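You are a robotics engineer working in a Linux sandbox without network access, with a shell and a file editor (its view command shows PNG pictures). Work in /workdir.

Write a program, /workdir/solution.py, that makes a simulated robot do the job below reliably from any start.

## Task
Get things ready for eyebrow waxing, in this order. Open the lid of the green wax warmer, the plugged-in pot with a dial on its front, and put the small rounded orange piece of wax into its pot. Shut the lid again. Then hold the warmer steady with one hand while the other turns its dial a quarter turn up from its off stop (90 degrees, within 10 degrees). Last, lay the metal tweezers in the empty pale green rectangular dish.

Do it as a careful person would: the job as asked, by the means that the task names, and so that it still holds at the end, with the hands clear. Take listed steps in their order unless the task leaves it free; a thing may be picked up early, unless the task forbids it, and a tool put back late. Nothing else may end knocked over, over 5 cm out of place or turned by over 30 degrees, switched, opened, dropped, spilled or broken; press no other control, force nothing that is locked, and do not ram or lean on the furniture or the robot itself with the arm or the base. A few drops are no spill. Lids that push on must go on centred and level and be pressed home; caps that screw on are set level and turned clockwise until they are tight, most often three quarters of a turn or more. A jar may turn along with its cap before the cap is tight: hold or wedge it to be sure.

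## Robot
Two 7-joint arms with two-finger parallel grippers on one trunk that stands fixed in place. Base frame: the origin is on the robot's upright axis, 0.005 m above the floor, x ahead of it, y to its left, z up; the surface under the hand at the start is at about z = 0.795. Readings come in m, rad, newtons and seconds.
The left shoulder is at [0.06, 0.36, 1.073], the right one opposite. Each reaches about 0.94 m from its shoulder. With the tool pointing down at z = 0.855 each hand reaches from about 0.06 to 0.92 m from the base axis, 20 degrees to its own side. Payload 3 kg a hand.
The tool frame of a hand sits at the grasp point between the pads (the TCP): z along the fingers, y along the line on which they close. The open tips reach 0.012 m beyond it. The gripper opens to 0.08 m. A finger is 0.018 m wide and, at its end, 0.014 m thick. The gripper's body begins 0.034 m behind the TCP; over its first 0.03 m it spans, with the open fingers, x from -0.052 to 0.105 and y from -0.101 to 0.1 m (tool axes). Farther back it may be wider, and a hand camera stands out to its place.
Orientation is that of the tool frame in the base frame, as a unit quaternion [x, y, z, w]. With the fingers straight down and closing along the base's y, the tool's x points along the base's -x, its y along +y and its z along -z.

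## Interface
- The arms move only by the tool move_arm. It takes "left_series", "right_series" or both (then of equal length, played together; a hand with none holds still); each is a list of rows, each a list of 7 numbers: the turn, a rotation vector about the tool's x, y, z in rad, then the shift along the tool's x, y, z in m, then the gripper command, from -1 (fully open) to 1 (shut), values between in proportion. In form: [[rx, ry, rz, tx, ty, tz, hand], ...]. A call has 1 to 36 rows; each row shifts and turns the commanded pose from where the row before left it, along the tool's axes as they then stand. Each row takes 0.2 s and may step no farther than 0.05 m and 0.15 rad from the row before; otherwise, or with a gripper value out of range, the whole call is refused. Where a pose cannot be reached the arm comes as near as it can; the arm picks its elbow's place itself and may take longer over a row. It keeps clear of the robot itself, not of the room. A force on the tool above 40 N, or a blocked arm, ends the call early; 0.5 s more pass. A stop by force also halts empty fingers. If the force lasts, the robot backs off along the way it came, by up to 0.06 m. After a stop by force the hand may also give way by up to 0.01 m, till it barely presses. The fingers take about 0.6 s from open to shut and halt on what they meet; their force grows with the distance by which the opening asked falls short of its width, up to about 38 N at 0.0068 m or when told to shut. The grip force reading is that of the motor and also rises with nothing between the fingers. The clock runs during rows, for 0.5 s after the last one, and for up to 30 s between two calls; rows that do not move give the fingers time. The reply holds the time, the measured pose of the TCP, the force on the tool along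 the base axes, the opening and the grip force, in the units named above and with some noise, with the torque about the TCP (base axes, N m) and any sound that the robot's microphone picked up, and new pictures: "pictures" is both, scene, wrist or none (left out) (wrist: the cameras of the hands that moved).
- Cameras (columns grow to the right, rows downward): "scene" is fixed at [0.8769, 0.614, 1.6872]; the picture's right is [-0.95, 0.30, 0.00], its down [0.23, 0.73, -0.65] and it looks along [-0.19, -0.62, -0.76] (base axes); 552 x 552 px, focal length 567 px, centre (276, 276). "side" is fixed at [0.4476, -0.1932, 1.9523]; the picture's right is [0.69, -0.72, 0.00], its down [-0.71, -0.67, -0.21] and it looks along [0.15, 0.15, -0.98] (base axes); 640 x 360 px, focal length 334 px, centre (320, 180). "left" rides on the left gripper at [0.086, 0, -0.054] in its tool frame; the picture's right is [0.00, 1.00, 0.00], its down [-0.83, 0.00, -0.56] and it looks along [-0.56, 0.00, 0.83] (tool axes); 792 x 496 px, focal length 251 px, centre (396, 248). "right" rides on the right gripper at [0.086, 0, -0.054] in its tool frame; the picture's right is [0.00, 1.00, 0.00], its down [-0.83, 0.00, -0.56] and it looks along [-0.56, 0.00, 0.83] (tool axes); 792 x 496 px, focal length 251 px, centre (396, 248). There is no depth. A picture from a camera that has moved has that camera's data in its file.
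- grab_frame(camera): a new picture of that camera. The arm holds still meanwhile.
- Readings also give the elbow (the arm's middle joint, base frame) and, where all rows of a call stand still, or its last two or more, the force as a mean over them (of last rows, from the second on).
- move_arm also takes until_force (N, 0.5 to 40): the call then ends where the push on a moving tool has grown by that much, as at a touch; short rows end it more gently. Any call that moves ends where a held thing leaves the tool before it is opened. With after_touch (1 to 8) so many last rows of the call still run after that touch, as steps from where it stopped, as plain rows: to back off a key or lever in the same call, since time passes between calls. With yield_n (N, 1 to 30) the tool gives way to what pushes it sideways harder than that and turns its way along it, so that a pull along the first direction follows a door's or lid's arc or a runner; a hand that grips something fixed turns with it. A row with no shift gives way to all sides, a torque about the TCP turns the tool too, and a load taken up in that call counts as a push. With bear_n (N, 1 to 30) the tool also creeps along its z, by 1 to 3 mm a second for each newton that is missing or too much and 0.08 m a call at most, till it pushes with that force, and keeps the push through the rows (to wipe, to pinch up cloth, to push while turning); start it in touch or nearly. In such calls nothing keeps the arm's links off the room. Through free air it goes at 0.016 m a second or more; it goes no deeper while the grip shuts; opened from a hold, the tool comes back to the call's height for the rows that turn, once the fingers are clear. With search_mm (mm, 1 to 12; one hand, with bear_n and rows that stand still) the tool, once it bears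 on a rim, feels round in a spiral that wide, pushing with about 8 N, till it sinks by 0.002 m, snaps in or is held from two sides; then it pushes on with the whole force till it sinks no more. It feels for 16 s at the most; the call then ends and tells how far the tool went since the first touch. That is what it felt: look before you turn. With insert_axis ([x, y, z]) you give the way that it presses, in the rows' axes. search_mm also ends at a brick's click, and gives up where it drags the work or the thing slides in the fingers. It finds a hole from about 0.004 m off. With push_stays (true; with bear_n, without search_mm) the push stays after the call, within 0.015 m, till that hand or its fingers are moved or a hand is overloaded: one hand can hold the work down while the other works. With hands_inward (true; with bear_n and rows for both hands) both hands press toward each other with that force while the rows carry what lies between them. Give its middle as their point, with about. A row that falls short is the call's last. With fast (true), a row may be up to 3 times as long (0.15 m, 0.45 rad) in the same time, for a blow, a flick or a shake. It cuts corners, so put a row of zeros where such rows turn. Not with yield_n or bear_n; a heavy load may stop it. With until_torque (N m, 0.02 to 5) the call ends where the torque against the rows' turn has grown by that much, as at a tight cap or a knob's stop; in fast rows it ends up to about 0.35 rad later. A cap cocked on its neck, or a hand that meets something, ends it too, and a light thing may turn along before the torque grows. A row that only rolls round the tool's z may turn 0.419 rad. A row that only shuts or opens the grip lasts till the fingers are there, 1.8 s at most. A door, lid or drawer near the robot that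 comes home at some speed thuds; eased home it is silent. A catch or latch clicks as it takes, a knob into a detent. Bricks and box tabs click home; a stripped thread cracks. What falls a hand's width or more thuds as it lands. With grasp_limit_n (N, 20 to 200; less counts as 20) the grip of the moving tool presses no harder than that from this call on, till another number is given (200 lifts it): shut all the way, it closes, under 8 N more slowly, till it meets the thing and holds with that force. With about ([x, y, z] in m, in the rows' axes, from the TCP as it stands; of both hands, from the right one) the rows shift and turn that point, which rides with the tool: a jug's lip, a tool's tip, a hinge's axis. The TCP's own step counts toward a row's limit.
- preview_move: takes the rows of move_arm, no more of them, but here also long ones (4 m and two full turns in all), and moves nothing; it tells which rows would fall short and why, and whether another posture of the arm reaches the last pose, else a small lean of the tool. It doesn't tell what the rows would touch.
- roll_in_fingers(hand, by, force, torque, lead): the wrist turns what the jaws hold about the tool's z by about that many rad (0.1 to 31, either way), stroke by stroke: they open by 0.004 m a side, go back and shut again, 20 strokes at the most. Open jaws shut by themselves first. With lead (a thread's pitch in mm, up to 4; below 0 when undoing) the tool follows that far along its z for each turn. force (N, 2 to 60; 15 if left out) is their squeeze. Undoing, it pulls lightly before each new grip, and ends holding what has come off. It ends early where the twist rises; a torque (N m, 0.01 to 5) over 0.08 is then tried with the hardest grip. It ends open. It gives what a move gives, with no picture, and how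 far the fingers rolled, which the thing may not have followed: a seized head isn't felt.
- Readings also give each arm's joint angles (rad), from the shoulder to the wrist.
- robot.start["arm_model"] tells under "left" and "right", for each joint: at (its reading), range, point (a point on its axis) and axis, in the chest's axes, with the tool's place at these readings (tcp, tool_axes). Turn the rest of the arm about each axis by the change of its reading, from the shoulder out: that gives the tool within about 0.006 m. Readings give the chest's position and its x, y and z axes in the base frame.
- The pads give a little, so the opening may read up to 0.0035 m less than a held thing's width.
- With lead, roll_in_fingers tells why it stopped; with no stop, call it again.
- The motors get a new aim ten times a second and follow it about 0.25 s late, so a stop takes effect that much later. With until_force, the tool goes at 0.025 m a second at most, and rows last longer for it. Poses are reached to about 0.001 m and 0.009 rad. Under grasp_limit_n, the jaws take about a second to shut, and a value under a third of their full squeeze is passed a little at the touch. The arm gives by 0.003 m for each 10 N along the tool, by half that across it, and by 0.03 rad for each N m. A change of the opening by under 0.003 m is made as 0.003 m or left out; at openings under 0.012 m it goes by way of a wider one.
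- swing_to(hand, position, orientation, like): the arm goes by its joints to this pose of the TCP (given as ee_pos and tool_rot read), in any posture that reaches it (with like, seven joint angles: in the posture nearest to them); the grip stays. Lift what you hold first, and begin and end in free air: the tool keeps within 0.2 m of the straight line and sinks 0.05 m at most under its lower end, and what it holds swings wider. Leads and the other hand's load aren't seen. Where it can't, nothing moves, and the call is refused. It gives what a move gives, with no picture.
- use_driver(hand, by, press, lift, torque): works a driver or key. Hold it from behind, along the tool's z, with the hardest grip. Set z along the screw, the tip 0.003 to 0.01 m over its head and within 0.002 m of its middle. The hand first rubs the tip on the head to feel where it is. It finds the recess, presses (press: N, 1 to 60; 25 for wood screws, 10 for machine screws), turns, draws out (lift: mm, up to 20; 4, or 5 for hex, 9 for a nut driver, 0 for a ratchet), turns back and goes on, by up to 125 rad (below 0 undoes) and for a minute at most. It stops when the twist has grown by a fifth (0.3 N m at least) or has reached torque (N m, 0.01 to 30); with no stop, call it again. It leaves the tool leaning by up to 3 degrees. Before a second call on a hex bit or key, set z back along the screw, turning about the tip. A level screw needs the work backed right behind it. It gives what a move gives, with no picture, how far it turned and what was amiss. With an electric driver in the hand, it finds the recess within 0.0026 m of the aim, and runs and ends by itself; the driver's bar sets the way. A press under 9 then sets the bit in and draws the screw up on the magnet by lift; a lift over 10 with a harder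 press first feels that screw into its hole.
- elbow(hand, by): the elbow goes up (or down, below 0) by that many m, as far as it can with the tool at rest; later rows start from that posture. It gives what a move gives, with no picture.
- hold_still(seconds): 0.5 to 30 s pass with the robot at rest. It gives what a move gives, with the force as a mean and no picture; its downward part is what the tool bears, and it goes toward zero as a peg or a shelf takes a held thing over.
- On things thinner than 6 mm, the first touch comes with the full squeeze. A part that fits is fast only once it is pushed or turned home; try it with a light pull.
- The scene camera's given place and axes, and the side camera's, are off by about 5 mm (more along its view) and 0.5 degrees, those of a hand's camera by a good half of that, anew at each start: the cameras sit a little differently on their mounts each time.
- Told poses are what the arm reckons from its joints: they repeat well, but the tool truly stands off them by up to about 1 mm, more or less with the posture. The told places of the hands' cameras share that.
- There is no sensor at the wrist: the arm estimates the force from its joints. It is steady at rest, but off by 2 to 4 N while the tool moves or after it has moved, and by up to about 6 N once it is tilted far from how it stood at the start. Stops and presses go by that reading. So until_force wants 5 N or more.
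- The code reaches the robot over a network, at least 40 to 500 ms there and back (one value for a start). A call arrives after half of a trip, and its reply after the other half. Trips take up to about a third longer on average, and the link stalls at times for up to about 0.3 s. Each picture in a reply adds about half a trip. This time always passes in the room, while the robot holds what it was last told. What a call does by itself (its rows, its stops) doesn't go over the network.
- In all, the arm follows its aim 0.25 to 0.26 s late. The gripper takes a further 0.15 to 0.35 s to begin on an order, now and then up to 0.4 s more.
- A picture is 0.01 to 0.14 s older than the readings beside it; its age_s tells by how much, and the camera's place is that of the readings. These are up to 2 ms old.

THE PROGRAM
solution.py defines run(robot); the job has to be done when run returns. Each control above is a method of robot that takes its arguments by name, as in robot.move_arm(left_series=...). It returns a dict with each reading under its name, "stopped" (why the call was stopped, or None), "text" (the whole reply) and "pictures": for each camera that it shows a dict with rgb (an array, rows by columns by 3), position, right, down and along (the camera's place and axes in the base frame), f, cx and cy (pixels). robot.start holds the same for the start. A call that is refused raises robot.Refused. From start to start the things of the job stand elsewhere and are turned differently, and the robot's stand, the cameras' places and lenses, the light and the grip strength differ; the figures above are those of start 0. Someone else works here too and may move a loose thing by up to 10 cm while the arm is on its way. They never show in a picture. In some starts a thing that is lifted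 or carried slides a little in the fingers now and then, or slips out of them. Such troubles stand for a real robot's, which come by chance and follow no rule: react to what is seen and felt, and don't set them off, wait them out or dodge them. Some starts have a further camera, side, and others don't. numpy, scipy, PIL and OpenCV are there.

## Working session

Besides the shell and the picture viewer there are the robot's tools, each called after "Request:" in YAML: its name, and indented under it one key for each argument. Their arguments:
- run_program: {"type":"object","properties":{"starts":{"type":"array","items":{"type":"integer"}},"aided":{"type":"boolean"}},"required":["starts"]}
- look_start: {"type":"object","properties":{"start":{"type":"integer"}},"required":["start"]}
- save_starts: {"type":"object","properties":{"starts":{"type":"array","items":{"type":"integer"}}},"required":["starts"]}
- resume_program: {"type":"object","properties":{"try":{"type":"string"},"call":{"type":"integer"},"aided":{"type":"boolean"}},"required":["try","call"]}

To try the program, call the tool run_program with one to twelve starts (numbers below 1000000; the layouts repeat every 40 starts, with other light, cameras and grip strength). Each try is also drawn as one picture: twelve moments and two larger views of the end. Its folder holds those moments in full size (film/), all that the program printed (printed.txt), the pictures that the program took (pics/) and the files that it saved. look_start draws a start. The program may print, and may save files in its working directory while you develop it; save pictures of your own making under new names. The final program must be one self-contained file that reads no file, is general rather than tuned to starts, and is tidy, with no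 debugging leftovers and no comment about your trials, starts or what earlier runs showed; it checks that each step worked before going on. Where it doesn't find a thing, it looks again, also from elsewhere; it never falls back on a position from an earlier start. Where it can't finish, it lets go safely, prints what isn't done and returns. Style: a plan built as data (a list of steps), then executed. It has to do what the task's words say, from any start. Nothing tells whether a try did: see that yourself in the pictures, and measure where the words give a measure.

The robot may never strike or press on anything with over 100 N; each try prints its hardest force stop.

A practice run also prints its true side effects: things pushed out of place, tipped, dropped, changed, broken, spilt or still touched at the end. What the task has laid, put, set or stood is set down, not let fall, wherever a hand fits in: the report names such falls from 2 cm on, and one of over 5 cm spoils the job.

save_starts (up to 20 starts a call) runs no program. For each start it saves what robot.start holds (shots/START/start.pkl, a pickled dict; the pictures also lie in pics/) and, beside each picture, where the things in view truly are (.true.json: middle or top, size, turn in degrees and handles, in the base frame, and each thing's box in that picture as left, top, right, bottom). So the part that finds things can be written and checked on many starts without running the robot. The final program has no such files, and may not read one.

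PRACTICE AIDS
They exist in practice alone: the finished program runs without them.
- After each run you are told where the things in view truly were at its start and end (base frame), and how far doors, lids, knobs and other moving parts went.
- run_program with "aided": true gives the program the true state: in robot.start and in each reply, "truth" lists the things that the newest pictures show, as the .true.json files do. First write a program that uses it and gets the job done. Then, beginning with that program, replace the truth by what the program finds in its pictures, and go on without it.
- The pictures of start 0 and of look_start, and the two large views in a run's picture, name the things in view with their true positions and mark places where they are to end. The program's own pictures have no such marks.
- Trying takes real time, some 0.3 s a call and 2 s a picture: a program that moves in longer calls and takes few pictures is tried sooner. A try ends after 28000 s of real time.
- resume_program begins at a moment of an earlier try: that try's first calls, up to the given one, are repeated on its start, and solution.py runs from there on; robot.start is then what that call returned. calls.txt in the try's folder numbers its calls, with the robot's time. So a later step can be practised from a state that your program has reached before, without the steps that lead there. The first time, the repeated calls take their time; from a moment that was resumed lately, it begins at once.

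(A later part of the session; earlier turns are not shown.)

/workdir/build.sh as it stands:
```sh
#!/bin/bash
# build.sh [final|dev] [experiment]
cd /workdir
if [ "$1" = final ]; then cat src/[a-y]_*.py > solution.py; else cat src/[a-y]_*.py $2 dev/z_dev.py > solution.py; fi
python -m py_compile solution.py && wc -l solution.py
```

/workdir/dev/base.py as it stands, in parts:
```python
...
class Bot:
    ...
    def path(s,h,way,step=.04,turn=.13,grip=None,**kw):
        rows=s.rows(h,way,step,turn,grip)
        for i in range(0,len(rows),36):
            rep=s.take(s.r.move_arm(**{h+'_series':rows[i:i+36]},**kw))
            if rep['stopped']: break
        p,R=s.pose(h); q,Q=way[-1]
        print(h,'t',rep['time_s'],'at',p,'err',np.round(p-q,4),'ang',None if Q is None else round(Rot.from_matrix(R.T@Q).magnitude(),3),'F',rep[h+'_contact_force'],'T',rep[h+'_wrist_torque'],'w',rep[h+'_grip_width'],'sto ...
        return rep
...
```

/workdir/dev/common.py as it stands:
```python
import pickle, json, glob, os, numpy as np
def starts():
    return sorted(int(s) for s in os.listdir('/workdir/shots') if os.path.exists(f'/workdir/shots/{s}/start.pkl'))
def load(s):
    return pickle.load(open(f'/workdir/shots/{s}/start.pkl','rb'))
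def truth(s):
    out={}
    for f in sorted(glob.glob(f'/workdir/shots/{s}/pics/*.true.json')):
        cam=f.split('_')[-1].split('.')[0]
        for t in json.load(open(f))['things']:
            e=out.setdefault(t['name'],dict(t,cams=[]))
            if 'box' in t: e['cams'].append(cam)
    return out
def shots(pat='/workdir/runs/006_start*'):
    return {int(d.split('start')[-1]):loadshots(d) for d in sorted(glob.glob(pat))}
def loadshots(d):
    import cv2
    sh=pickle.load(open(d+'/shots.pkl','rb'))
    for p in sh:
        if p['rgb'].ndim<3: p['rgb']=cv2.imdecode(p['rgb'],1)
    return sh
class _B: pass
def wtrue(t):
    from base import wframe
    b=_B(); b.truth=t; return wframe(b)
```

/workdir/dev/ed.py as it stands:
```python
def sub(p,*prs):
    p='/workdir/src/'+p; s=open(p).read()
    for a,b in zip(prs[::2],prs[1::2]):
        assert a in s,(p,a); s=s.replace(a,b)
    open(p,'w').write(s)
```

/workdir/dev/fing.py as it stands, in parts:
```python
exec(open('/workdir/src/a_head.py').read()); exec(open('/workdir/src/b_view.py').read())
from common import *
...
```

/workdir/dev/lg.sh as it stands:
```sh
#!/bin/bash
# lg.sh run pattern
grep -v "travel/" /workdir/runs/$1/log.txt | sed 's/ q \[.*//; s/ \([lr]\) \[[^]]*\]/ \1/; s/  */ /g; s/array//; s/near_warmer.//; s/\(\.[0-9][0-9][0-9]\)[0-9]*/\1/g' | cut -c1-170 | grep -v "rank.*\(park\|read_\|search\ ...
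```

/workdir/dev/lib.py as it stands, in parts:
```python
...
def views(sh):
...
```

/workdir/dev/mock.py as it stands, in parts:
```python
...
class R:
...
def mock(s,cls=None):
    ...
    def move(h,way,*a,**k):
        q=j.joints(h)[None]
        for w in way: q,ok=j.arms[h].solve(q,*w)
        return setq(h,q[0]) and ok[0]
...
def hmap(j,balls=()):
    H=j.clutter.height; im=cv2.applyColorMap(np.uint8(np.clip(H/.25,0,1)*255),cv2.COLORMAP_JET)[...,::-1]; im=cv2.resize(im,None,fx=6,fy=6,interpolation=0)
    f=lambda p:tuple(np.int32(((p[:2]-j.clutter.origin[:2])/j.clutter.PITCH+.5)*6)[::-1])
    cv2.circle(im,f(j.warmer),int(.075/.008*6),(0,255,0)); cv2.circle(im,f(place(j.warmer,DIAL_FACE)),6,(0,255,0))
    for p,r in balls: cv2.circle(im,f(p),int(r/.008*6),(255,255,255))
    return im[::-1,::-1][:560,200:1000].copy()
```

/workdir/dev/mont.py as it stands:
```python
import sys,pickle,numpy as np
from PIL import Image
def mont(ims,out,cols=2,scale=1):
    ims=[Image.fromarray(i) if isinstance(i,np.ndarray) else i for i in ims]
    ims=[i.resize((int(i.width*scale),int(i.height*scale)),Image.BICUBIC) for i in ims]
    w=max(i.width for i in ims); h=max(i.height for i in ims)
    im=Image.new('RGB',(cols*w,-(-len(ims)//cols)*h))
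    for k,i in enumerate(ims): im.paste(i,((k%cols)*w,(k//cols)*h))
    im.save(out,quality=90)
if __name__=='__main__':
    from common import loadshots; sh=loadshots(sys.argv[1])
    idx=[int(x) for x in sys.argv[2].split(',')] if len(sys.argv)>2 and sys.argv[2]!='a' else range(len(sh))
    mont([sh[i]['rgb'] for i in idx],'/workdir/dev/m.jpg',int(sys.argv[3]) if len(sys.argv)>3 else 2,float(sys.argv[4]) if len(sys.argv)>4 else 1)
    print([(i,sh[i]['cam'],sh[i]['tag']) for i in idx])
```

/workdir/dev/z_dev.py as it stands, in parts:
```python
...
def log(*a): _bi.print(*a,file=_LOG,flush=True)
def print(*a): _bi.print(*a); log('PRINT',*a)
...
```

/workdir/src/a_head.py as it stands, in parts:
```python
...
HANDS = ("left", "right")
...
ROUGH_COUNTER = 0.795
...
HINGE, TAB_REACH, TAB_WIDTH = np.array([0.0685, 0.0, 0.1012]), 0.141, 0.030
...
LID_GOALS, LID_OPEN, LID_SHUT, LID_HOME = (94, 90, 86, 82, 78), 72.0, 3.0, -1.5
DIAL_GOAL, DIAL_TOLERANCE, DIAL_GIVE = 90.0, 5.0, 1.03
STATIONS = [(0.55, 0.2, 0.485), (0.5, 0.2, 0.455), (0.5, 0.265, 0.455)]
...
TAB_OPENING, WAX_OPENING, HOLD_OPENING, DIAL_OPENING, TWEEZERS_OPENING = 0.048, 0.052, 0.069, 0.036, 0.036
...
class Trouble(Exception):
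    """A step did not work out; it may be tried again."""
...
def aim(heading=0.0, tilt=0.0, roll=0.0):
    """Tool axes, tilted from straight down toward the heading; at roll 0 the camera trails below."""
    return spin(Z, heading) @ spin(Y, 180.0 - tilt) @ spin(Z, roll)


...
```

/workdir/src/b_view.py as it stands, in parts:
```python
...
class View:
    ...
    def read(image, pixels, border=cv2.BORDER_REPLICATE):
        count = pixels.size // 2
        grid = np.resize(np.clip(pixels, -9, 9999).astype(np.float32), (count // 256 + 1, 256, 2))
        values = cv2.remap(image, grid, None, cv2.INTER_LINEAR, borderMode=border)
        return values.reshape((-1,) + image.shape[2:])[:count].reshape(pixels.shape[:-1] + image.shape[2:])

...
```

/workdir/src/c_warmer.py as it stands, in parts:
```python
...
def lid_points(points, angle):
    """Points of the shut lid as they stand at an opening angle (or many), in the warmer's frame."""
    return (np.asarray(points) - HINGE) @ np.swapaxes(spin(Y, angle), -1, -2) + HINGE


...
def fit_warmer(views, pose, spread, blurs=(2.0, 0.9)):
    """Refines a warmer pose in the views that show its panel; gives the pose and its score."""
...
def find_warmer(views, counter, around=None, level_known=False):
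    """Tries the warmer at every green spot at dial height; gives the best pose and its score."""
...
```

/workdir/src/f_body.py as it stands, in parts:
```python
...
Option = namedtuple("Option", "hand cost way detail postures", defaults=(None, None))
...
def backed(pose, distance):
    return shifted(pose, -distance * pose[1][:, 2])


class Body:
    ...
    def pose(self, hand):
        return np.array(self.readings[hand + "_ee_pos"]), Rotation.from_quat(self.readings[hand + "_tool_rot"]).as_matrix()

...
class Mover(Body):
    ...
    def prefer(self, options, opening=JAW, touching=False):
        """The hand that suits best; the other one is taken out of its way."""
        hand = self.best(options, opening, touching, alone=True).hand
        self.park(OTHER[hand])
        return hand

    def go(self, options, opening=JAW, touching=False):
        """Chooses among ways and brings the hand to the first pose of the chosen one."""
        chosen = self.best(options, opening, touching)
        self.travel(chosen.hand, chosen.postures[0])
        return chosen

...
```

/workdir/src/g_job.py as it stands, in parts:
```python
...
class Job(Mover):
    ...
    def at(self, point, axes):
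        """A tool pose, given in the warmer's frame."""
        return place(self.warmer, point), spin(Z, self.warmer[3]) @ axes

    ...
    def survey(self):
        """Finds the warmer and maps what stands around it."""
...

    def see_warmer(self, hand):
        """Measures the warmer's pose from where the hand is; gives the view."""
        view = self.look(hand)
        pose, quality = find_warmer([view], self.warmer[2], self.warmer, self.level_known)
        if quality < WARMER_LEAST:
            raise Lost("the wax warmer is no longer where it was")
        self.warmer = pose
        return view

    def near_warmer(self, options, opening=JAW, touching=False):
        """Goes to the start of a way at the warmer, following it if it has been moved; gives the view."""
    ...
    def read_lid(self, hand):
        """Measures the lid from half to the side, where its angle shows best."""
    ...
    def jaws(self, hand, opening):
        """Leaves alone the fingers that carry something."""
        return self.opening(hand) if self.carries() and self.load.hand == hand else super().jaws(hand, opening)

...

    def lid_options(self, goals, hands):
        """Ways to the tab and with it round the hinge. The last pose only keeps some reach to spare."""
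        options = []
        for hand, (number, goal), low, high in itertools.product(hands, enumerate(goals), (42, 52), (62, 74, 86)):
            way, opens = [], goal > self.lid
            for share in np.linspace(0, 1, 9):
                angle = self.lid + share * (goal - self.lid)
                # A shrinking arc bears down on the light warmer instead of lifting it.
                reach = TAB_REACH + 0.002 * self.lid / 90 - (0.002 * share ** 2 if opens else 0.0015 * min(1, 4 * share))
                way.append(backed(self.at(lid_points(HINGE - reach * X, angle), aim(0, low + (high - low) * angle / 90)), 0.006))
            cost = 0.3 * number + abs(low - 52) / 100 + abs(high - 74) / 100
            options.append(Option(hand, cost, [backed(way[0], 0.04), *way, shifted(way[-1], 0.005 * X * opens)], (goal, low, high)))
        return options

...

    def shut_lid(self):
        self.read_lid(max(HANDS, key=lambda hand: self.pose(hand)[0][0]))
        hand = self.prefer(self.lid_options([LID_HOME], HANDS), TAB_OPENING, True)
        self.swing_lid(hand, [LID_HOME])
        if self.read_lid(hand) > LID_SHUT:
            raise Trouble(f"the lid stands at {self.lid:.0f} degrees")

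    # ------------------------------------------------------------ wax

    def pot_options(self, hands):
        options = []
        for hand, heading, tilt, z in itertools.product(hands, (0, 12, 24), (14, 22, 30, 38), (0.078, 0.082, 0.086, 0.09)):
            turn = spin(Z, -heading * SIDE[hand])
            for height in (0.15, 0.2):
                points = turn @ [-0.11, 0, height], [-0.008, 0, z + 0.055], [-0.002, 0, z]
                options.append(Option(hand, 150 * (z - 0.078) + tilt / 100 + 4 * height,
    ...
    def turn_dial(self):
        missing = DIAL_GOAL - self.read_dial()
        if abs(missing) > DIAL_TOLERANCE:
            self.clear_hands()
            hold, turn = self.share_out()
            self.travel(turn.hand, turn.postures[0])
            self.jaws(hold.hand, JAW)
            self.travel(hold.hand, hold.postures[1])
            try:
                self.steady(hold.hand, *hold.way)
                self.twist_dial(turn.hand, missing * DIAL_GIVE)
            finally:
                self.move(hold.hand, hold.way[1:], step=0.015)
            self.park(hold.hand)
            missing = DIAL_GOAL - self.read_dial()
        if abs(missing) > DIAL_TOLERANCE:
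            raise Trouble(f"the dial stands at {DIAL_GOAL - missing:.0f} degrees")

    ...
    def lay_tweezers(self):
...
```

```bash
cd /workdir; for r in 014_start32 014_start18; do dev/lg.sh $r "_lid|lid_angle" | grep -v "prefer\|travel" | sed 's/see_warmer//; s/swing_lid.//' | head -32; echo; done
```

```text
 lid_angle 13.5 0.0s
15 pic 6 right open_lid/read_lid/ TRUE W [ 0.856 -0.105 0.796 -5.736] lid 12.9 dial 0.0
 lid_angle 12.75 0.0s
16 19.5 open_lid/jaws/jaws r [-114.1 -60.3 210.8] F [ 0.2 -0.4 -0.9] w 0.046
 rank open_lid/go/best 30 108 right cost 0.66 (94, 52, 62) crowd [0. 0.17 0. 0. ]
20 pic 7 right open_lid/ TRUE W [ 0.856 -0.105 0.796 -5.736] lid 12.9 dial 0.0
 rank open_lid/go/best 30 107 right cost 0.32 (94, 52, 62) crowd [0. 0.17 0. 0. ]
21 28.0 open_lid/move r [-74.6 -0.1 135.6] F [-0.2 -1.6 -0.6] w 0.046
22 29.6 open_lid/jaws/jaws r [-74.9 -0.1 135.5] F [ 0.8 -1.6 -0.1] w 0.029
23 34.4 open_lid/move r [ 49.3 0.3 241.8] F [-1.7 -0.5 -4.8] w 0.03
24 36.5 open_lid/move r [ 72.6 0.1 243.3] F [-2.5 0. -4.3] w 0.029
25 37.7 open_lid/jaws/jaws r [ 72.4 0.5 244.5] F [-0.4 0.1 0.2] w 0.047
26 38.9 open_lid/move r [ 36.9 0. 261.8] F [-0.8 -0.3 -0.9] w 0.047
27 40.4 open_lid/read_lid/jaws/jaws r [ 36.6 0.5 262. ] F [-1.3 -0.1 -0.9] w 0.079
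31 pic 8 right open_lid/read_lid/ TRUE W [ 0.899 -0.109 0.796 -5.361] lid 81.1 dial 0.0
33 pic 9 right open_lid/read_lid/ TRUE W [ 0.899 -0.109 0.796 -5.361] lid 81.1 dial 0.0
 lid_angle 80.25 0.0s
59 pic 15 right shut_lid/read_lid/ TRUE W [ 0.899 -0.109 0.796 -5.361] lid 81.1 dial 0.0
 lid_angle 79.75 0.0s
60 92.4 shut_lid/jaws/jaws r [-116. -59.6 210.4] F [-0.9 0.2 -0.6] w 0.047
 rank shut_lid/go/best 6 130 right cost 0.56 (-1.5, 52, 74) crowd [0.02 0.17 0. 0. ]
64 102.2 shut_lid/move r [ 36.8 0.3 244. ] F [-1.4 0.3 0.5] w 0.047
65 103.8 shut_lid/jaws/jaws r [ 37. 0.1 244. ] F [-0.1 1.2 0.3] w 0.029
66 108.7 shut_lid/move r [-76.8 -0.7 126.2] F [-2. 0.8 0.8] w 0.029
67 110.7 shut_lid/move r [-77.5 -0. 105.8] F [-2.8 -1.6 7.2] w 0.029 heard: thud
68 112.4 shut_lid/jaws/jaws r [-77.6 -0.1 105.7] F [-0.9 -1. -0.3] w 0.047
69 113.6 shut_lid/move r [-107.8 -0.4 126.5] F [-0.9 -0.8 -0.9] w 0.047
70 114.8 shut_lid/read_lid/jaws/jaws r [-107.8 0.1 126.4] F [-1. -0.6 -0.8] w 0.079
73 pic 16 right shut_lid/read_lid/ TRUE W [ 0.906 -0.111 0.796 -5.361] lid -0.0 dial 0.0
 lid_angle 1.0 0.0s

 lid_angle 16.75 0.0s
15 pic 6 left open_lid/read_lid/ TRUE W [0.841 0.081 0.797 5.685] lid 17.0 dial 0.0
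 lid_angle 16.25 0.0s
16 19.5 open_lid/jaws/jaws l [-113.1 61. 209.2] F [-0.9 0.8 1.1] w 0.047
 rank open_lid/go/best 30 65 left cost 0.96 (94, 52, 62) crowd [0. 0.41 0. 0. ]
20 pic 7 left open_lid/ TRUE W [0.841 0.081 0.797 5.685] lid 17.0 dial 0.0
 rank open_lid/go/best 30 65 left cost 0.60 (94, 52, 62) crowd [0. 0.42 0. 0. ]
21 27.9 open_lid/move l [-72. 0.1 144.2] F [-2.1 1. 0.2] w 0.047
22 29.5 open_lid/jaws/jaws l [-72.1 0.1 144.1] F [-2. 0.5 0.7] w 0.029
23 34.3 open_lid/move l [ 48.7 0.3 243.8] F [-1.7 1. -4.4] w 0.029
24 36.4 open_lid/move l [ 73.1 -0.5 242. ] F [-2.1 2.1 -5. ] w 0.029
25 37.4 open_lid/jaws/jaws l [ 72.9 -0.6 243.3] F [-0.1 1.6 -0.1] w 0.047
26 38.6 open_lid/move l [ 38.4 0. 261.3] F [0.5 0.2 0.7] w 0.047
27 39.9 open_lid/read_lid/jaws/jaws l [ 38.2 -0.2 261.6] F [0. 0.2 1.1] w 0.079
29 pic 8 left open_lid/read_lid/ TRUE W [0.891 0.087 0.797 5.673] lid 79.0 dial 0.0
31 pic 9 left open_lid/read_lid/ TRUE W [0.891 0.087 0.797 5.673] lid 79.0 dial 0.0
 lid_angle 79.0 0.0s
57 pic 15 left shut_lid/read_lid/ TRUE W [0.891 0.087 0.797 5.673] lid 79.0 dial 0.0
 lid_angle 79.5 0.0s
58 89.9 shut_lid/jaws/jaws l [-114.2 62.9 209.8] F [ 0.2 0.8 -0.1] w 0.047
 rank shut_lid/go/best 6 122 left cost 0.79 (-1.5, 52, 74) crowd [0. 0.38 0. 0. ]
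61 96.4 shut_lid/move l [ 37.3 0.5 242.7] F [-1. 1.1 1.1] w 0.047
62 98.0 shut_lid/jaws/jaws l [ 37.2 0.2 243.2] F [-1.3 1.5 0.7] w 0.029
63 102.9 shut_lid/move l [-76.2 0. 126. ] F [1.2 0.6 2. ] w 0.029
64 105.4 shut_lid/move l [-77.2 -0.1 108.3] F [-1.2 0.5 2.1] w 0.029 STOP row 7 (left hand): the force on the tool changed by as much as w
65 106.6 shut_lid/jaws/jaws l [-77.3 -0.1 108.2] F [-1.4 0.3 2. ] w 0.047
66 107.8 shut_lid/move l [-109.1 0.6 132.5] F [-0.4 0.5 -0.2] w 0.047
67 109.1 shut_lid/read_lid/jaws/jaws l [-108.8 0.2 133.4] F [-0.8 0.7 -0.6] w 0.079
69 pic 16 left shut_lid/read_lid/ TRUE W [0.889 0.087 0.797 5.685] lid -0.0 dial 0.0
 lid_angle 0.75 0.0s
```

```bash
cd /workdir/dev; cat > /tmp/p.py <<'E'
from ed import sub
s=open('/workdir/src/g_job.py').read()
a=s.index('    def lid_options'); b=s.index('    # ------------------------------------------------------------ wax')
s=s[:a]+'''    def tab_pose(self, angle, tilts, outward=0.0):
        """The pinch on the lid's tab; the tool's tilt runs between two values as the lid opens."""
        point = lid_points(HINGE - (TAB_REACH + outward) * X, angle)
        return backed(self.at(point, aim(0, np.interp(angle, (0, 90), tilts))), 0.006)

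    def lid_options(self, goals, hands):
        """Ways to the tab and with it round the hinge, with some reach to spare at the end."""
        options = []
        for hand, (number, goal), *tilts in itertools.product(hands, enumerate(goals), (42, 52), (62, 74, 86)):
            arc = [self.tab_pose(angle, tilts) for angle in np.linspace(self.lid, goal + 2, 7)]
            cost = 0.3 * number + (abs(tilts[0] - 52) + abs(tilts[1] - 74)) / 100
            options.append(Option(hand, cost, [backed(arc[0], 0.04), *arc], (goal, tilts)))
        return options

    def lead_lid(self, hand, goal, tilts):
        """Pinches the lid's tab from both sides and leads it to an angle."""
        shares = np.linspace(0, 1, 17)
        # A flattened arc bears down on the light warmer instead of lifting it.
        pinch, *arc, end = (self.tab_pose(self.lid + share * (goal - self.lid), tilts, 0.002 * self.lid / 90 - sag)
                            for share, sag in zip(shares, 0.0015 * np.sin(np.pi * shares)))
        try:
            if not self.move(hand, [backed(pinch, 0.04), pinch], step=0.005, until_force=8):
                raise Trouble("the fingers met something on their way to the lid's tab")
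            if abs(self.jaws(hand, 0) - TAB_WIDTH) > 0.006:
                raise Trouble("the fingers missed the lid's tab")
            self.lid = max(goal, 0)
            if self.move(hand, arc, step=0.008):
                self.move(hand, [end], step=0.0015, until_force=12)
        finally:
            self.jaws(hand, TAB_OPENING)
            self.move(hand, [backed(self.pose(hand), 0.04)], step=0.015)

    def push_lid(self, hand, goal, tilts):
        """Pushes the raised lid on with shut fingers; a pinch would drag the warmer along."""
        self.jaws(hand, 0)
        arc = [self.tab_pose(angle - PUSH_LAG, tilts, -0.004) for angle in np.linspace(self.lid - 6, goal, 7)]
        self.move(hand, [backed(arc[0], 0.025), *arc], step=0.005, until_force=12)
        self.lid = goal
        self.move(hand, [backed(self.pose(hand), 0.04)], step=0.015)

    def open_lid(self):
        hand = self.prefer(self.lid_options(LID_GOALS, HANDS), TAB_OPENING, True)
        if self.read_lid(hand) >= LID_OPEN:
            return
        self.jaws(hand, TAB_OPENING)
        if self.lid < LID_RAISED / 2:
            self.near_warmer(lambda: self.lid_options(LID_GOALS, [hand]), TAB_OPENING, True)
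            self.level_known = True
        goal, tilts = self.go(self.lid_options(LID_GOALS, [hand]), TAB_OPENING, True).detail
        if self.lid < LID_RAISED - 8:
            self.lead_lid(hand, LID_RAISED, tilts)
        self.push_lid(hand, goal, tilts)
        if self.read_lid(hand) < LID_OPEN:
            raise Trouble(f"the lid stands at {self.lid:.0f} degrees")

    def shut_lid(self):
        self.read_lid(max(HANDS, key=lambda hand: self.pose(hand)[0][0]))
        hand = self.prefer(self.lid_options([LID_HOME], HANDS), TAB_OPENING, True)
        self.jaws(hand, TAB_OPENING)
        self.lead_lid(hand, *self.go(self.lid_options([LID_HOME], [hand]), TAB_OPENING, True).detail)
        if self.read_lid(hand) > LID_SHUT:
            raise Trouble(f"the lid stands at {self.lid:.0f} degrees")

'''+s[b:]
open('/workdir/src/g_job.py','w').write(s)
sub('g_job.py','missing * DIAL_GIVE','missing')
sub('a_head.py','DIAL_GOAL, DIAL_TOLERANCE, DIAL_GIVE = 90.0, 5.0, 1.03','LID_RAISED, PUSH_LAG = 55.0, 5.0\nDIAL_GOAL, DIAL_TOLERANCE = 90.0, 6.0')
E
PYTHONPATH=. python /tmp/p.py; cd ..; ./build.sh dev
cat > dev/sum.sh <<'E'
#!/bin/bash
# warmer track, thuds, stops, scores of loose things
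for d in /workdir/runs/$1_start*; do echo "== $(basename $d): $(grep -o 'TRUE W.*' $d/log.txt | sed 's/TRUE W//; s/  */ /g; s/\[ /[/; s/\[\([^ ]*\) \([^ ]*\) [^]]*\]/\1,\2/; s/ dial.*//' | uniq | tr '\n' ';')"
grep -E "heard|REFUSED|PRINT" $d/log.txt | grep -v "twist_dial.*click" | sed 's/ [lr] \[.*w / /' | cut -c1-150
grep STOP $d/log.txt | grep -v "steady\|lay_tweezers.*lower\|shut_lid/lead" | sed 's/ \([lr]\) \[[^]]*\]/ \1/; s/  */ /g'| cut -c1-130
grep find_shape $d/log.txt | sed 's/.*find_shape \(..\).*, \(0\...\).*/\1 \2/' | tr '\n' ' '; echo; done
E
chmod +x dev/sum.sh; dev/sum.sh 014
```

```text
1273 solution.py
== 014_start18:  0.841,0.081 lid 17.0; 0.891,0.087 lid 79.0; 0.889,0.087 lid -0.0; 0.89,0.087 lid -0.0; 0.889,0.087 lid 0.3;
PRINT Done.
64 105.4 shut_lid/swing_lid/move l [-77.2 -0.1 108.3] F [-1.2 0.5 2.1] w 0.0298 STOP row 7 (left hand): the force on the tool chan
wa 0.94 wa 0.96 wa 0.91 di 0.68 tw 0.82 tw 0.80 di 0.57 di 0.53 tw 0.86 
== 014_start3:  0.851,0.025 lid -0.0; 0.852,0.025 lid 93.1; 0.853,0.025 lid -0.0; 0.852,0.026 lid -0.0; 0.851,0.026 lid 0.1;
PRINT hold the warmer and turn its dial a quarter turn: the dial stands at 95 degrees
PRINT Done.
wa 0.97 wa 0.97 wa 0.93 di 0.74 tw 0.86 tw 0.78 di 0.71 di 0.71 tw 0.74 
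== 014_start32:  0.856,-0.105 lid 12.9; 0.899,-0.109 lid 81.1; 0.906,-0.111 lid -0.0;
67 110.7 shut_lid/swing_lid/move 0.0297 heard: thud
PRINT hold the warmer and turn its dial a quarter turn: there is no room for both hands at the warmer
PRINT hold the warmer and turn its dial a quarter turn: there is no room for both hands at the warmer
PRINT hold the warmer and turn its dial a quarter turn: there is no room for both hands at the warmer
PRINT hold the warmer and turn its dial a quarter turn: there is no room for both hands at the warmer
PRINT Not done: hold the warmer and turn its dial a quarter turn; lay the tweezers in the dish; take the hands away
wa 0.93 wa 0.95 wa 0.90 
== 014_start33:  0.852,0.139 lid -0.0; 0.854,0.14 lid 92.9; 0.853,0.141 lid -0.0; 0.854,0.142 lid -0.0;
60 111.5 shut_lid/swing_lid/move heard: thud
PRINT Done.
60 111.5 shut_lid/swing_lid/move l [-77.4 -0.1 108. ] F [-0.3 1.1 1.6] w 0.0297 STOP row 8 (left hand): the force on the tool chan
wa 0.97 wa 0.97 wa 0.92 di 0.78 tw 0.82 tw 0.82 di 0.61 di 0.59 tw 0.86 
```

Request:
run_program:
  starts: [32,18,1,38]
  aided: true

```text
start 32: the program ran to its end; ended at 283 s after 142 calls; force stops 0; side effects: none; picture: runs/015_start32/film.png
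truly, at the start (base frame, m): wax warmer lid middle [0.859, -0.105, 0.92], turned to 12.9 degrees (shut 0.0, open 100.0); wax block middle [0.667, -0.093, 0.805], turned 68.0 degrees; wax warmer middle [0.852, -0.105, 0.845], turned -96.0 degrees; wax warmer dial middle [0.768, -0.086, 0.837], turned to 0.0 degrees (shut 0.0, open 140.0); tweezers middle [0.362, -0.129, 0.799], turned 20.0 degrees; wax dish middle [0.487, -0.17, 0.805], turned -27.0 degrees; dabber dish middle [0.619, -0.211, 0.886], slid to -0.0 (shut 0.0, open 0.004); hot roller middle [0.687, 0.218, 0.827], turned -96.0 degrees; hot roller middle [0.679, 0.139, 0.827], turned -96.0 degrees; hot roller middle [0.729, 0.174, 0.827], turned -96.0 degrees; spare toothbrush head middle [0.667, 0.342, 0.834], turned -96.0 degrees; hot roller middle [0.738, 0.253, 0.827], turned -96.0 degrees; spare toothbrush head middle [0.67, 0.372, 0.834], turned -96.0 degrees; makeup mirror head middle [0.851, -0.346, 1.028], turned to 0.0 degrees (shut 0.0, open 40.0); roller set lid middle [0.885, 0.183, 0.887], turned to -0.0 degrees (shut 0.0, open 92.0); gel pot lid middle [0.607, -0.32, 0.823], turned -96.0 degrees
truly, at the end (base frame, m): wax warmer lid middle [0.862, -0.108, 0.905], turned to -0.0 degrees (shut 0.0, open 100.0); wax block middle [43.679, 13.056, -99.995], turned 75.0 degrees; wax warmer middle [0.86, -0.107, 0.845], turned -96.0 degrees; wax warmer dial middle [0.775, -0.089, 0.837], turned to 88.4 degrees (shut 0.0, open 140.0); tweezers middle [0.487, -0.17, 0.803], turned 63.0 degrees; wax dish middle [0.487, -0.17, 0.805], turned -27.0 degrees; fifth false fingernail middle [0.593, -0.452, 0.816], turned -96.0 degrees; fourth false fingernail middle [0.595, -0.436, 0.816], turned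 -96.0 degrees; third false fingernail middle [0.597, -0.42, 0.816], turned -96.0 degrees; second false fingernail middle [0.598, -0.404, 0.816], turned -96.0 degrees; first false fingernail middle [0.6, -0.388, 0.816], turned -96.0 degrees; press-on nail stand middle [0.597, -0.42, 0.805], turned -96.0 degrees; gel pot lid middle [0.607, -0.32, 0.823], turned -96.0 degrees; dabber dish middle [0.619, -0.211, 0.886], slid to -0.0 (shut 0.0, open 0.004); fifth false fingernail middle [0.643, -0.457, 0.816], turned -96.0 degrees; fourth false fingernail middle [0.645, -0.441, 0.816], turned -96.0 degrees
truly, parts that move: wax warmer lid turns from 0 (shut) to 100 (open) degrees: 12.9 at the start, -0 to 91.9 on the way, -0 at the end; wax warmer dial turns from 0 (shut) to 140 (open) degrees: 0 at the start, 0 to 88.6 on the way, 88.4 at the end; dabber dish slides from 0 (shut) to 4 (open) mm: -0 at the start, -0 to -0 on the way, -0 at the end; makeup mirror head turns from 0 (shut) to 40 (open) degrees: 0 at the start, 0 to 0 on the way, 0 at the end; roller set lid turns from 0 (shut) to 92 (open) degrees: -0 at the start, -0 to -0 on the way, -0 at the end; mirror light button slides from 0 (shut) to 2 (open) mm: -0 at the start, -0 to -0 on the way, -0 at the end; roller set switch turns from -11 (shut) to 11 (open) degrees: -11 at the start, -11 to -11 on the way, -11 at the end; nail care drawer slides from 0 (shut) to 425 (open) mm: 0 at the start, 0 to 0 on the way, 0 at the end
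Done.

start 18: the program ran to its end; ended at 285 s after 143 calls; force stops 0; side effects: none; picture: runs/015_start18/film.png
truly, at the start (base frame, m): wax warmer lid middle [0.845, 0.082, 0.925], turned to 17.0 degrees (shut 0.0, open 100.0); wax block middle [0.686, 0.207, 0.806], turned -64.0 degrees; wax warmer middle [0.837, 0.081, 0.846], turned -84.0 degrees; wax warmer dial middle [0.751, 0.083, 0.838], turned to 0.0 degrees (shut 0.0, open 140.0); tweezers middle [0.352, 0.257, 0.8], turned -28.0 degrees; wax dish middle [0.497, -0.376, 0.806], turned -131.0 degrees; makeup mirror head middle [0.884, -0.156, 1.029], turned to 0.0 degrees (shut 0.0, open 40.0); dabber dish middle [0.629, -0.07, 0.887], slid to -0.0 (shut 0.0, open 0.004); nail polish bottle middle [0.981, -0.178, 1.364], turned -81.0 degrees; polish remover dabber middle [0.629, -0.07, 0.838], turned -84.0 degrees; nail polish bottle middle [0.992, -0.225, 1.364], turned -88.0 degrees; gel pot lid middle [0.64, -0.179, 0.824], turned -84.0 degrees; nail polish bottle middle [0.997, -0.272, 1.364], turned -87.0 degrees; gel polish pot middle [0.64, -0.179, 0.808], turned -84.0 degrees; first false fingernail middle [0.647, -0.247, 0.817], turned -84.0 degrees; first false fingernail middle [0.696, -0.242, 0.817], turned -84.0 degrees
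truly, at the end (base frame, m): wax warmer lid middle [0.839, 0.081, 0.905], turned to 0.0 degrees (shut 0.0, open 100.0); wax block middle [40.183, 21.511, -99.994], turned -157.0 degrees; wax warmer middle [0.836, 0.081, 0.846], turned -83.0 degrees; wax warmer dial middle [0.749, 0.081, 0.838], turned to 90.0 degrees (shut 0.0, open 140.0); tweezers middle [0.497, -0.374, 0.804], turned -41.0 degrees; wax dish middle [0.497, -0.376, 0.806], turned -131.0 degrees; spare toothbrush head middle [0.566, 0.482, 0.835], turned -84.0 degrees; spare toothbrush head middle [0.563, 0.512, 0.835], turned -84.0 degrees; hot roller middle [0.611, 0.364, 0.828], turned -84.0 degrees; hot roller middle [0.654, 0.409, 0.828], turned -84.0 degrees
truly, parts that move: wax warmer lid turns from 0 (shut) to 100 (open) degrees: 17 at the start, 0 to 93.3 on the way, 0 at the end; wax warmer dial turns from 0 (shut) to 140 (open) degrees: 0 at the start, 0 to 90 on the way, 90 at the end; makeup mirror head turns from 0 (shut) to 40 (open) degrees: 0 at the start, 0 to 0 on the way, 0 at the end; dabber dish slides from 0 (shut) to 4 (open) mm: -0 at the start, -0 to -0 on the way, -0 at the end; roller set switch turns from -11 (shut) to 11 (open) degrees: -11 at the start, -11 to -11 on the way, -11 at the end; roller set lid turns from 0 (shut) to 92 (open) degrees: -0 at the start, -0 to -0 on the way, -0 at the end; mirror light button slides from 0 (shut) to 2 (open) mm: -0 at the start, -0 to -0 on the way, -0 at the end; nail care drawer slides from 0 (shut) to 425 (open) mm: 0 at the start, 0 to 0 on the way, 0 at the end
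Done.

start 1: the program ran to its end; ended at 319 s after 145 calls; force stops 0; side effects: none; picture: runs/015_start1/film.png
truly, at the start (base frame, m): wax warmer lid middle [0.88, -0.064, 0.904], turned to -0.0 degrees (shut 0.0, open 100.0); wax block middle [0.474, 0.156, 0.804], turned -167.0 degrees; wax warmer middle [0.877, -0.064, 0.844], turned -95.0 degrees; wax warmer dial middle [0.792, -0.046, 0.836], turned to 0.0 degrees (shut 0.0, open 140.0); tweezers middle [0.401, -0.214, 0.798], turned 20.0 degrees; wax dish middle [0.441, -0.408, 0.804], turned 148.0 degrees; dabber dish middle [0.645, -0.174, 0.885], slid to -0.0 (shut 0.0, open 0.004); makeup mirror head middle [0.88, -0.305, 1.027], turned to 0.0 degrees (shut 0.0, open 40.0); gel pot lid middle [0.636, -0.284, 0.822], turned -95.0 degrees; first false fingernail middle [0.63, -0.352, 0.815], turned -95.0 degrees; second false fingernail middle [0.629, -0.368, 0.815], turned -95.0 degrees; third false fingernail middle [0.627, -0.384, 0.815], turned -95.0 degrees; fourth false fingernail middle [0.626, -0.4, 0.815], turned -95.0 degrees; fifth false fingernail middle [0.625, -0.415, 0.815], turned -95.0 degrees; polish remover dabber middle [0.645, -0.174, 0.836], turned -95.0 degrees; first false fingernail middle [0.68, -0.356, 0.815], turned -95.0 degrees
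truly, at the end (base frame, m): wax warmer lid middle [0.883, -0.063, 0.904], turned to 0.3 degrees (shut 0.0, open 100.0); wax block middle [43.44, 13.926, -99.996], turned -159.0 degrees; wax warmer middle [0.88, -0.062, 0.844], turned -94.0 degrees; wax warmer dial middle [0.795, -0.046, 0.836], turned to 90.6 degrees (shut 0.0, open 140.0); tweezers middle [0.442, -0.408, 0.802], turned 59.0 degrees; wax dish middle [0.442, -0.406, 0.804], turned 147.0 degrees; fifth false fingernail middle [0.625, -0.415, 0.815], turned -95.0 degrees; fourth false fingernail middle [0.626, -0.4, 0.815], turned -95.0 degrees; third false fingernail middle [0.627, -0.384, 0.815], turned -95.0 degrees; second false fingernail middle [0.629, -0.368, 0.815], turned -95.0 degrees
truly, parts that move: wax warmer lid turns from 0 (shut) to 100 (open) degrees: -0 at the start, -0 to 91.7 on the way, 0.3 at the end; wax warmer dial turns from 0 (shut) to 140 (open) degrees: 0 at the start, 0 to 90.6 on the way, 90.6 at the end; dabber dish slides from 0 (shut) to 4 (open) mm: -0 at the start, -0 to -0 on the way, -0 at the end; makeup mirror head turns from 0 (shut) to 40 (open) degrees: 0 at the start, 0 to 0 on the way, 0 at the end; mirror light button slides from 0 (shut) to 2 (open) mm: -0 at the start, -0 to -0 on the way, -0 at the end; roller set switch turns from -11 (shut) to 11 (open) degrees: -11 at the start, -11 to -11 on the way, -11 at the end; roller set lid turns from 0 (shut) to 92 (open) degrees: -0 at the start, -0 to -0 on the way, -0 at the end; nail care drawer slides from 0 (shut) to 425 (open) mm: 0 at the start, 0 to 0 on the way, 0 at the end
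Done.

start 38: the program ran to its end; ended at 17 s after 14 calls; force stops 0; side effects: none; picture: runs/015_start38/film.png
truly, at the start (base frame, m): wax warmer lid middle [0.853, -0.12, 0.935], turned to 14.1 degrees (shut 0.0, open 100.0); wax block middle [0.562, -0.031, 0.818], turned -177.0 degrees; wax warmer middle [0.846, -0.119, 0.858], turned -97.0 degrees; wax warmer dial middle [0.762, -0.099, 0.85], turned to 0.0 degrees (shut 0.0, open 140.0); tweezers middle [0.46, -0.136, 0.812], turned 92.0 degrees; wax dish middle [0.361, -0.377, 0.818], turned 94.0 degrees; dabber dish middle [0.61, -0.221, 0.899], slid to -0.0 (shut 0.0, open 0.004); makeup mirror head middle [0.84, -0.36, 1.041], turned to 0.0 degrees (shut 0.0, open 40.0); gel pot lid middle [0.597, -0.33, 0.836], turned -97.0 degrees; polish remover dabber middle [0.61, -0.221, 0.851], turned -97.0 degrees; first false fingernail middle [0.589, -0.398, 0.829], turned -97.0 degrees; second false fingernail middle [0.587, -0.414, 0.829], turned -97.0 degrees; third false fingernail middle [0.585, -0.43, 0.829], turned -97.0 degrees; gel polish pot middle [0.597, -0.33, 0.82], turned -97.0 degrees; fourth false fingernail middle [0.583, -0.446, 0.829], turned -97.0 degrees; fifth false fingernail middle [0.581, -0.461, 0.829], turned -97.0 degrees
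truly, at the end (base frame, m): wax warmer lid middle [0.853, -0.12, 0.935], turned to 14.1 degrees (shut 0.0, open 100.0); wax block middle [0.562, -0.031, 0.818], turned -177.0 degrees; wax warmer middle [0.846, -0.119, 0.858], turned -97.0 degrees; wax warmer dial middle [0.762, -0.099, 0.85], turned to 0.0 degrees (shut 0.0, open 140.0); tweezers middle [0.46, -0.136, 0.812], turned 92.0 degrees; wax dish middle [0.361, -0.377, 0.818], turned 94.0 degrees; fifth false fingernail middle [0.581, -0.461, 0.829], turned -97.0 degrees; fourth false fingernail middle [0.583, -0.446, 0.829], turned -97.0 degrees; third false fingernail middle [0.585, -0.43, 0.829], turned -97.0 degrees; second false fingernail middle [0.587, -0.414, 0.829], turned -97.0 degrees; first false fingernail middle [0.589, -0.398, 0.829], turned -97.0 degrees; press-on nail stand middle [0.585, -0.43, 0.818], turned -97.0 degrees; gel pot lid middle [0.597, -0.33, 0.836], turned -97.0 degrees; dabber dish middle [0.61, -0.221, 0.899], slid to -0.0 (shut 0.0, open 0.004); fifth false fingernail middle [0.631, -0.468, 0.829], turned -97.0 degrees; fourth false fingernail middle [0.633, -0.452, 0.829], turned -97.0 degrees
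truly, parts that move: wax warmer lid turns from 0 (shut) to 100 (open) degrees: 14.1 at the start, 14.1 to 14.1 on the way, 14.1 at the end; wax warmer dial turns from 0 (shut) to 140 (open) degrees: 0 at the start, 0 to 0 on the way, 0 at the end; dabber dish slides from 0 (shut) to 4 (open) mm: -0 at the start, -0 to -0 on the way, -0 at the end; makeup mirror head turns from 0 (shut) to 40 (open) degrees: 0 at the start, 0 to 0 on the way, 0 at the end
open the warmer's lid: no arm gets there with room to spare
open the warmer's lid: no arm gets there with room to spare
open the warmer's lid: no arm gets there with room to spare
open the warmer's lid: no arm gets there with room to spare
Not done: open the warmer's lid; put the wax into the pot; shut the lid; hold the warmer and turn its dial a quarter turn; lay the tweezers in the dish; take the hands away
```

```bash
cd /workdir; dev/sum.sh 015 | grep -v "no arm"; grep -E "find_w|lid_angle" runs/015_start38/log.txt; cd dev; python - <<'E'
from mock import *
sh=views(loadshots('../runs/015_start38'))
j=mock(38,Job); it=iter(sh); j.look=lambda h:next(it)['view']; j.clutter=None; j.survey(); print(j.warmer,j.lid)
mont([hmap(j)[:496],sh[1]['rgb'],sh[4]['rgb']],'m.jpg',2,.8)
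E
```

```text
== 015_start1:  0.88,-0.064 lid -0.0; 0.883,-0.064 lid 91.7; 0.881,-0.064 lid 0.1; 0.883,-0.063 lid -0.0; 0.884,-0.063 lid 0.3;
PRINT Done.
wa 0.96 wa 0.97 wa 0.93 di 0.80 tw 0.91 tw 0.84 di 0.60 di 0.63 tw 0.88 
== 015_start18:  0.841,0.081 lid 17.0; 0.841,0.081 lid 93.3; 0.838,0.081 lid 0.1; 0.838,0.08 lid -0.0; 0.839,0.081 lid 0.0;
PRINT Done.
wa 0.94 wa 0.96 wa 0.92 di 0.68 tw 0.81 tw 0.80 di 0.53 di 0.51 tw 0.86 
== 015_start32:  0.856,-0.105 lid 12.9; 0.859,-0.106 lid 91.9; 0.862,-0.107 lid -0.0; 0.862,-0.108 lid -0.0; 0.863,-0.108 lid -0.0;
PRINT Done.
wa 0.93 wa 0.95 wa 0.90 di 0.72 tw 0.82 tw 0.79 di 0.65 di 0.66 tw 0.70 
== 015_start38:  0.849,-0.12 lid 14.1;
PRINT Not done: open the warmer's lid; put the wax into the pot; shut the lid; hold the warmer and turn its dial a quarter turn; lay the tweezers in t

   find_warmer  (array([ 0.864, -0.114,  0.803, -1.946]), 0.3315051198005676) 1.9s
   lid_angle  11.25 0.0s
[ 0.86 -0.11  0.8  -1.95] 11.25
```

View /workdir/dev/m.jpg

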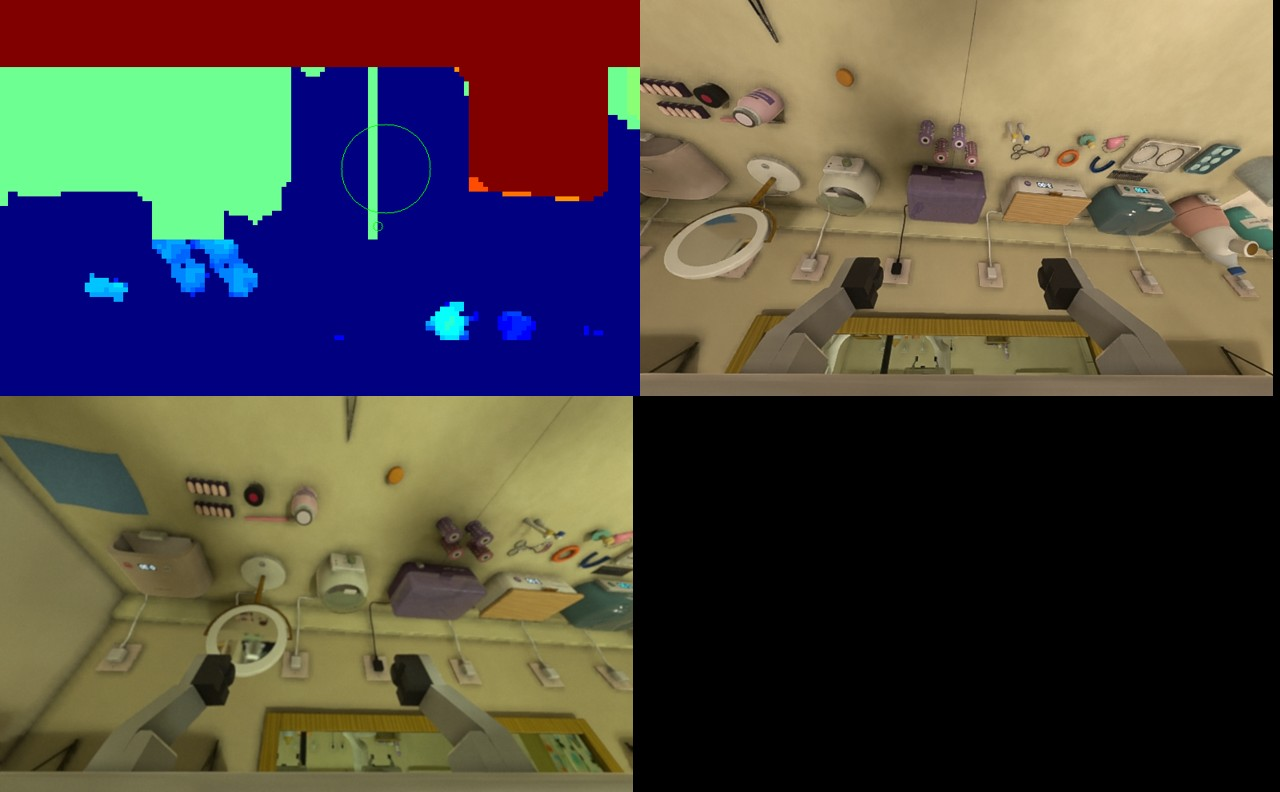

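```bash
cd /workdir/dev; cat > tw2.py <<'E'
from lib import *
for d in sorted(sum([glob.glob('../runs/'+a) for a in sys.argv[1:]],[])):
    if not os.path.exists(d+'/shots.pkl'): continue
    sh=views(loadshots(d)[:9]); sv=[p for p in sh if p['cam'] in HANDS and (p['tag'] in('s0','s1','s2') or 'survey' in p['tag'])][:6]
    if len(sv)<6 or 'wax warmer dial' not in sv[-1]['truth']: continue
    O,R,y=wtrue(sv[-1]['truth']); W=np.array([*O,y]); V={h:[p['view'] for p in sv if p['cam']==h] for h in HANDS}
    f=lambda r:f"{((r[0]-W)*[1000,1000,1000,1]).round().astype(int)} {r[1]:.2f}"
    N=[V[h][i] for i in (2,1) for h in HANDS]
    print(d[8:],round(W[2],3),'joint',f(find_warmer(N,ROUGH_COUNTER)),'fromtrue',f(fit_warmer(N,W,[.003,.003,.003,3])),*[f(find_warmer(V[h],ROUGH_COUNTER)) for h in HANDS])
E
python tw2.py '006*' > /tmp/a.txt & python tw2.py '015*' '011*' 014_start3; wait; cat /tmp/a.txt
```

```text
011_start0 0.795 joint [-1 -3  1  1] 0.52 fromtrue [-1 -3  1  1] 0.52 [ 0 -4  3  0] 0.60 [-1 -3 -2  1] 0.50
011_start11 0.793 joint [ 9 -1 -2 -1] 0.40 fromtrue [ 9 -1 -2 -1] 0.40 [-1  3 -3  1] 0.48 [ 2 -1  5  0] 0.48
011_start12 0.793 joint [ 1 -2 -1  0] 0.54 fromtrue [ 1 -2 -1  0] 0.54 [-2  0  3  0] 0.53 [ 4  0 -3  1] 0.56
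014_start3 0.806 joint [-1 -2  2  0] 0.52 fromtrue [-2 -1  3  0] 0.53 [ 3 -4 -4  0] 0.51 [ 2  3 -3  1] 0.51
015_start1 0.795 joint [-1  1  0  1] 0.53 fromtrue [-1  1  0  1] 0.53 [-1  1  0  1] 0.47 [ 6  3 -7  3] 0.47
015_start18 0.797 joint [1 0 0 0] 0.53 fromtrue [1 0 0 0] 0.53 [ 4 -1 -3  0] 0.49 [ 3  2 -2  0] 0.58
015_start32 0.796 joint [0 1 0 0] 0.51 fromtrue [0 2 0 0] 0.51 [1 2 3 0] 0.55 [-1  1 -1  0] 0.56
015_start38 0.809 joint [15  5 -6  5] 0.33 fromtrue [-3  1 -1  0] 0.45 [ 0 -2 -5  0] 0.48 [ 1  3 -3  1] 0.45
006_start16 0.795 joint [-2  1  0  0] 0.47 fromtrue [-2  1 -1  0] 0.47 [-4  1  2  0] 0.49 [-3  1  1  1] 0.48
006_start18 0.797 joint [1 0 1 0] 0.53 fromtrue [1 0 1 0] 0.53 [0 0 2 0] 0.50 [2 0 0 0] 0.55
006_start22 0.803 joint [-3 -2  2  0] 0.55 fromtrue [-3 -2  2  0] 0.55 [-2 -2  3  0] 0.53 [-3 -3  0  0] 0.57
006_start3 0.806 joint [-4 -1  5  0] 0.53 fromtrue [-4 -1  5  0] 0.53 [ 7 -6 -6  0] 0.48 [-2  1  2  1] 0.54
006_start32 0.796 joint [-1  2  1  0] 0.52 fromtrue [-1  3  1  1] 0.52 [-1  2  3 -1] 0.52 [-4  1  3  0] 0.55
006_start33 0.797 joint [ 1  3 -2  0] 0.55 fromtrue [ 1  3 -3  0] 0.55 [-2  4 -2  1] 0.55 [0 3 0 1] 0.59
006_start5 0.79 joint [-1  4 -1  1] 0.50 fromtrue [-1  4 -1  1] 0.50 [ 0  4 -1  1] 0.46 [-3  3  2  1] 0.53
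006_start6 0.798 joint [0 0 3 0] 0.47 fromtrue [0 1 3 1] 0.47 [2 0 3 0] 0.55 [-2 -1 -1  0] 0.58
```

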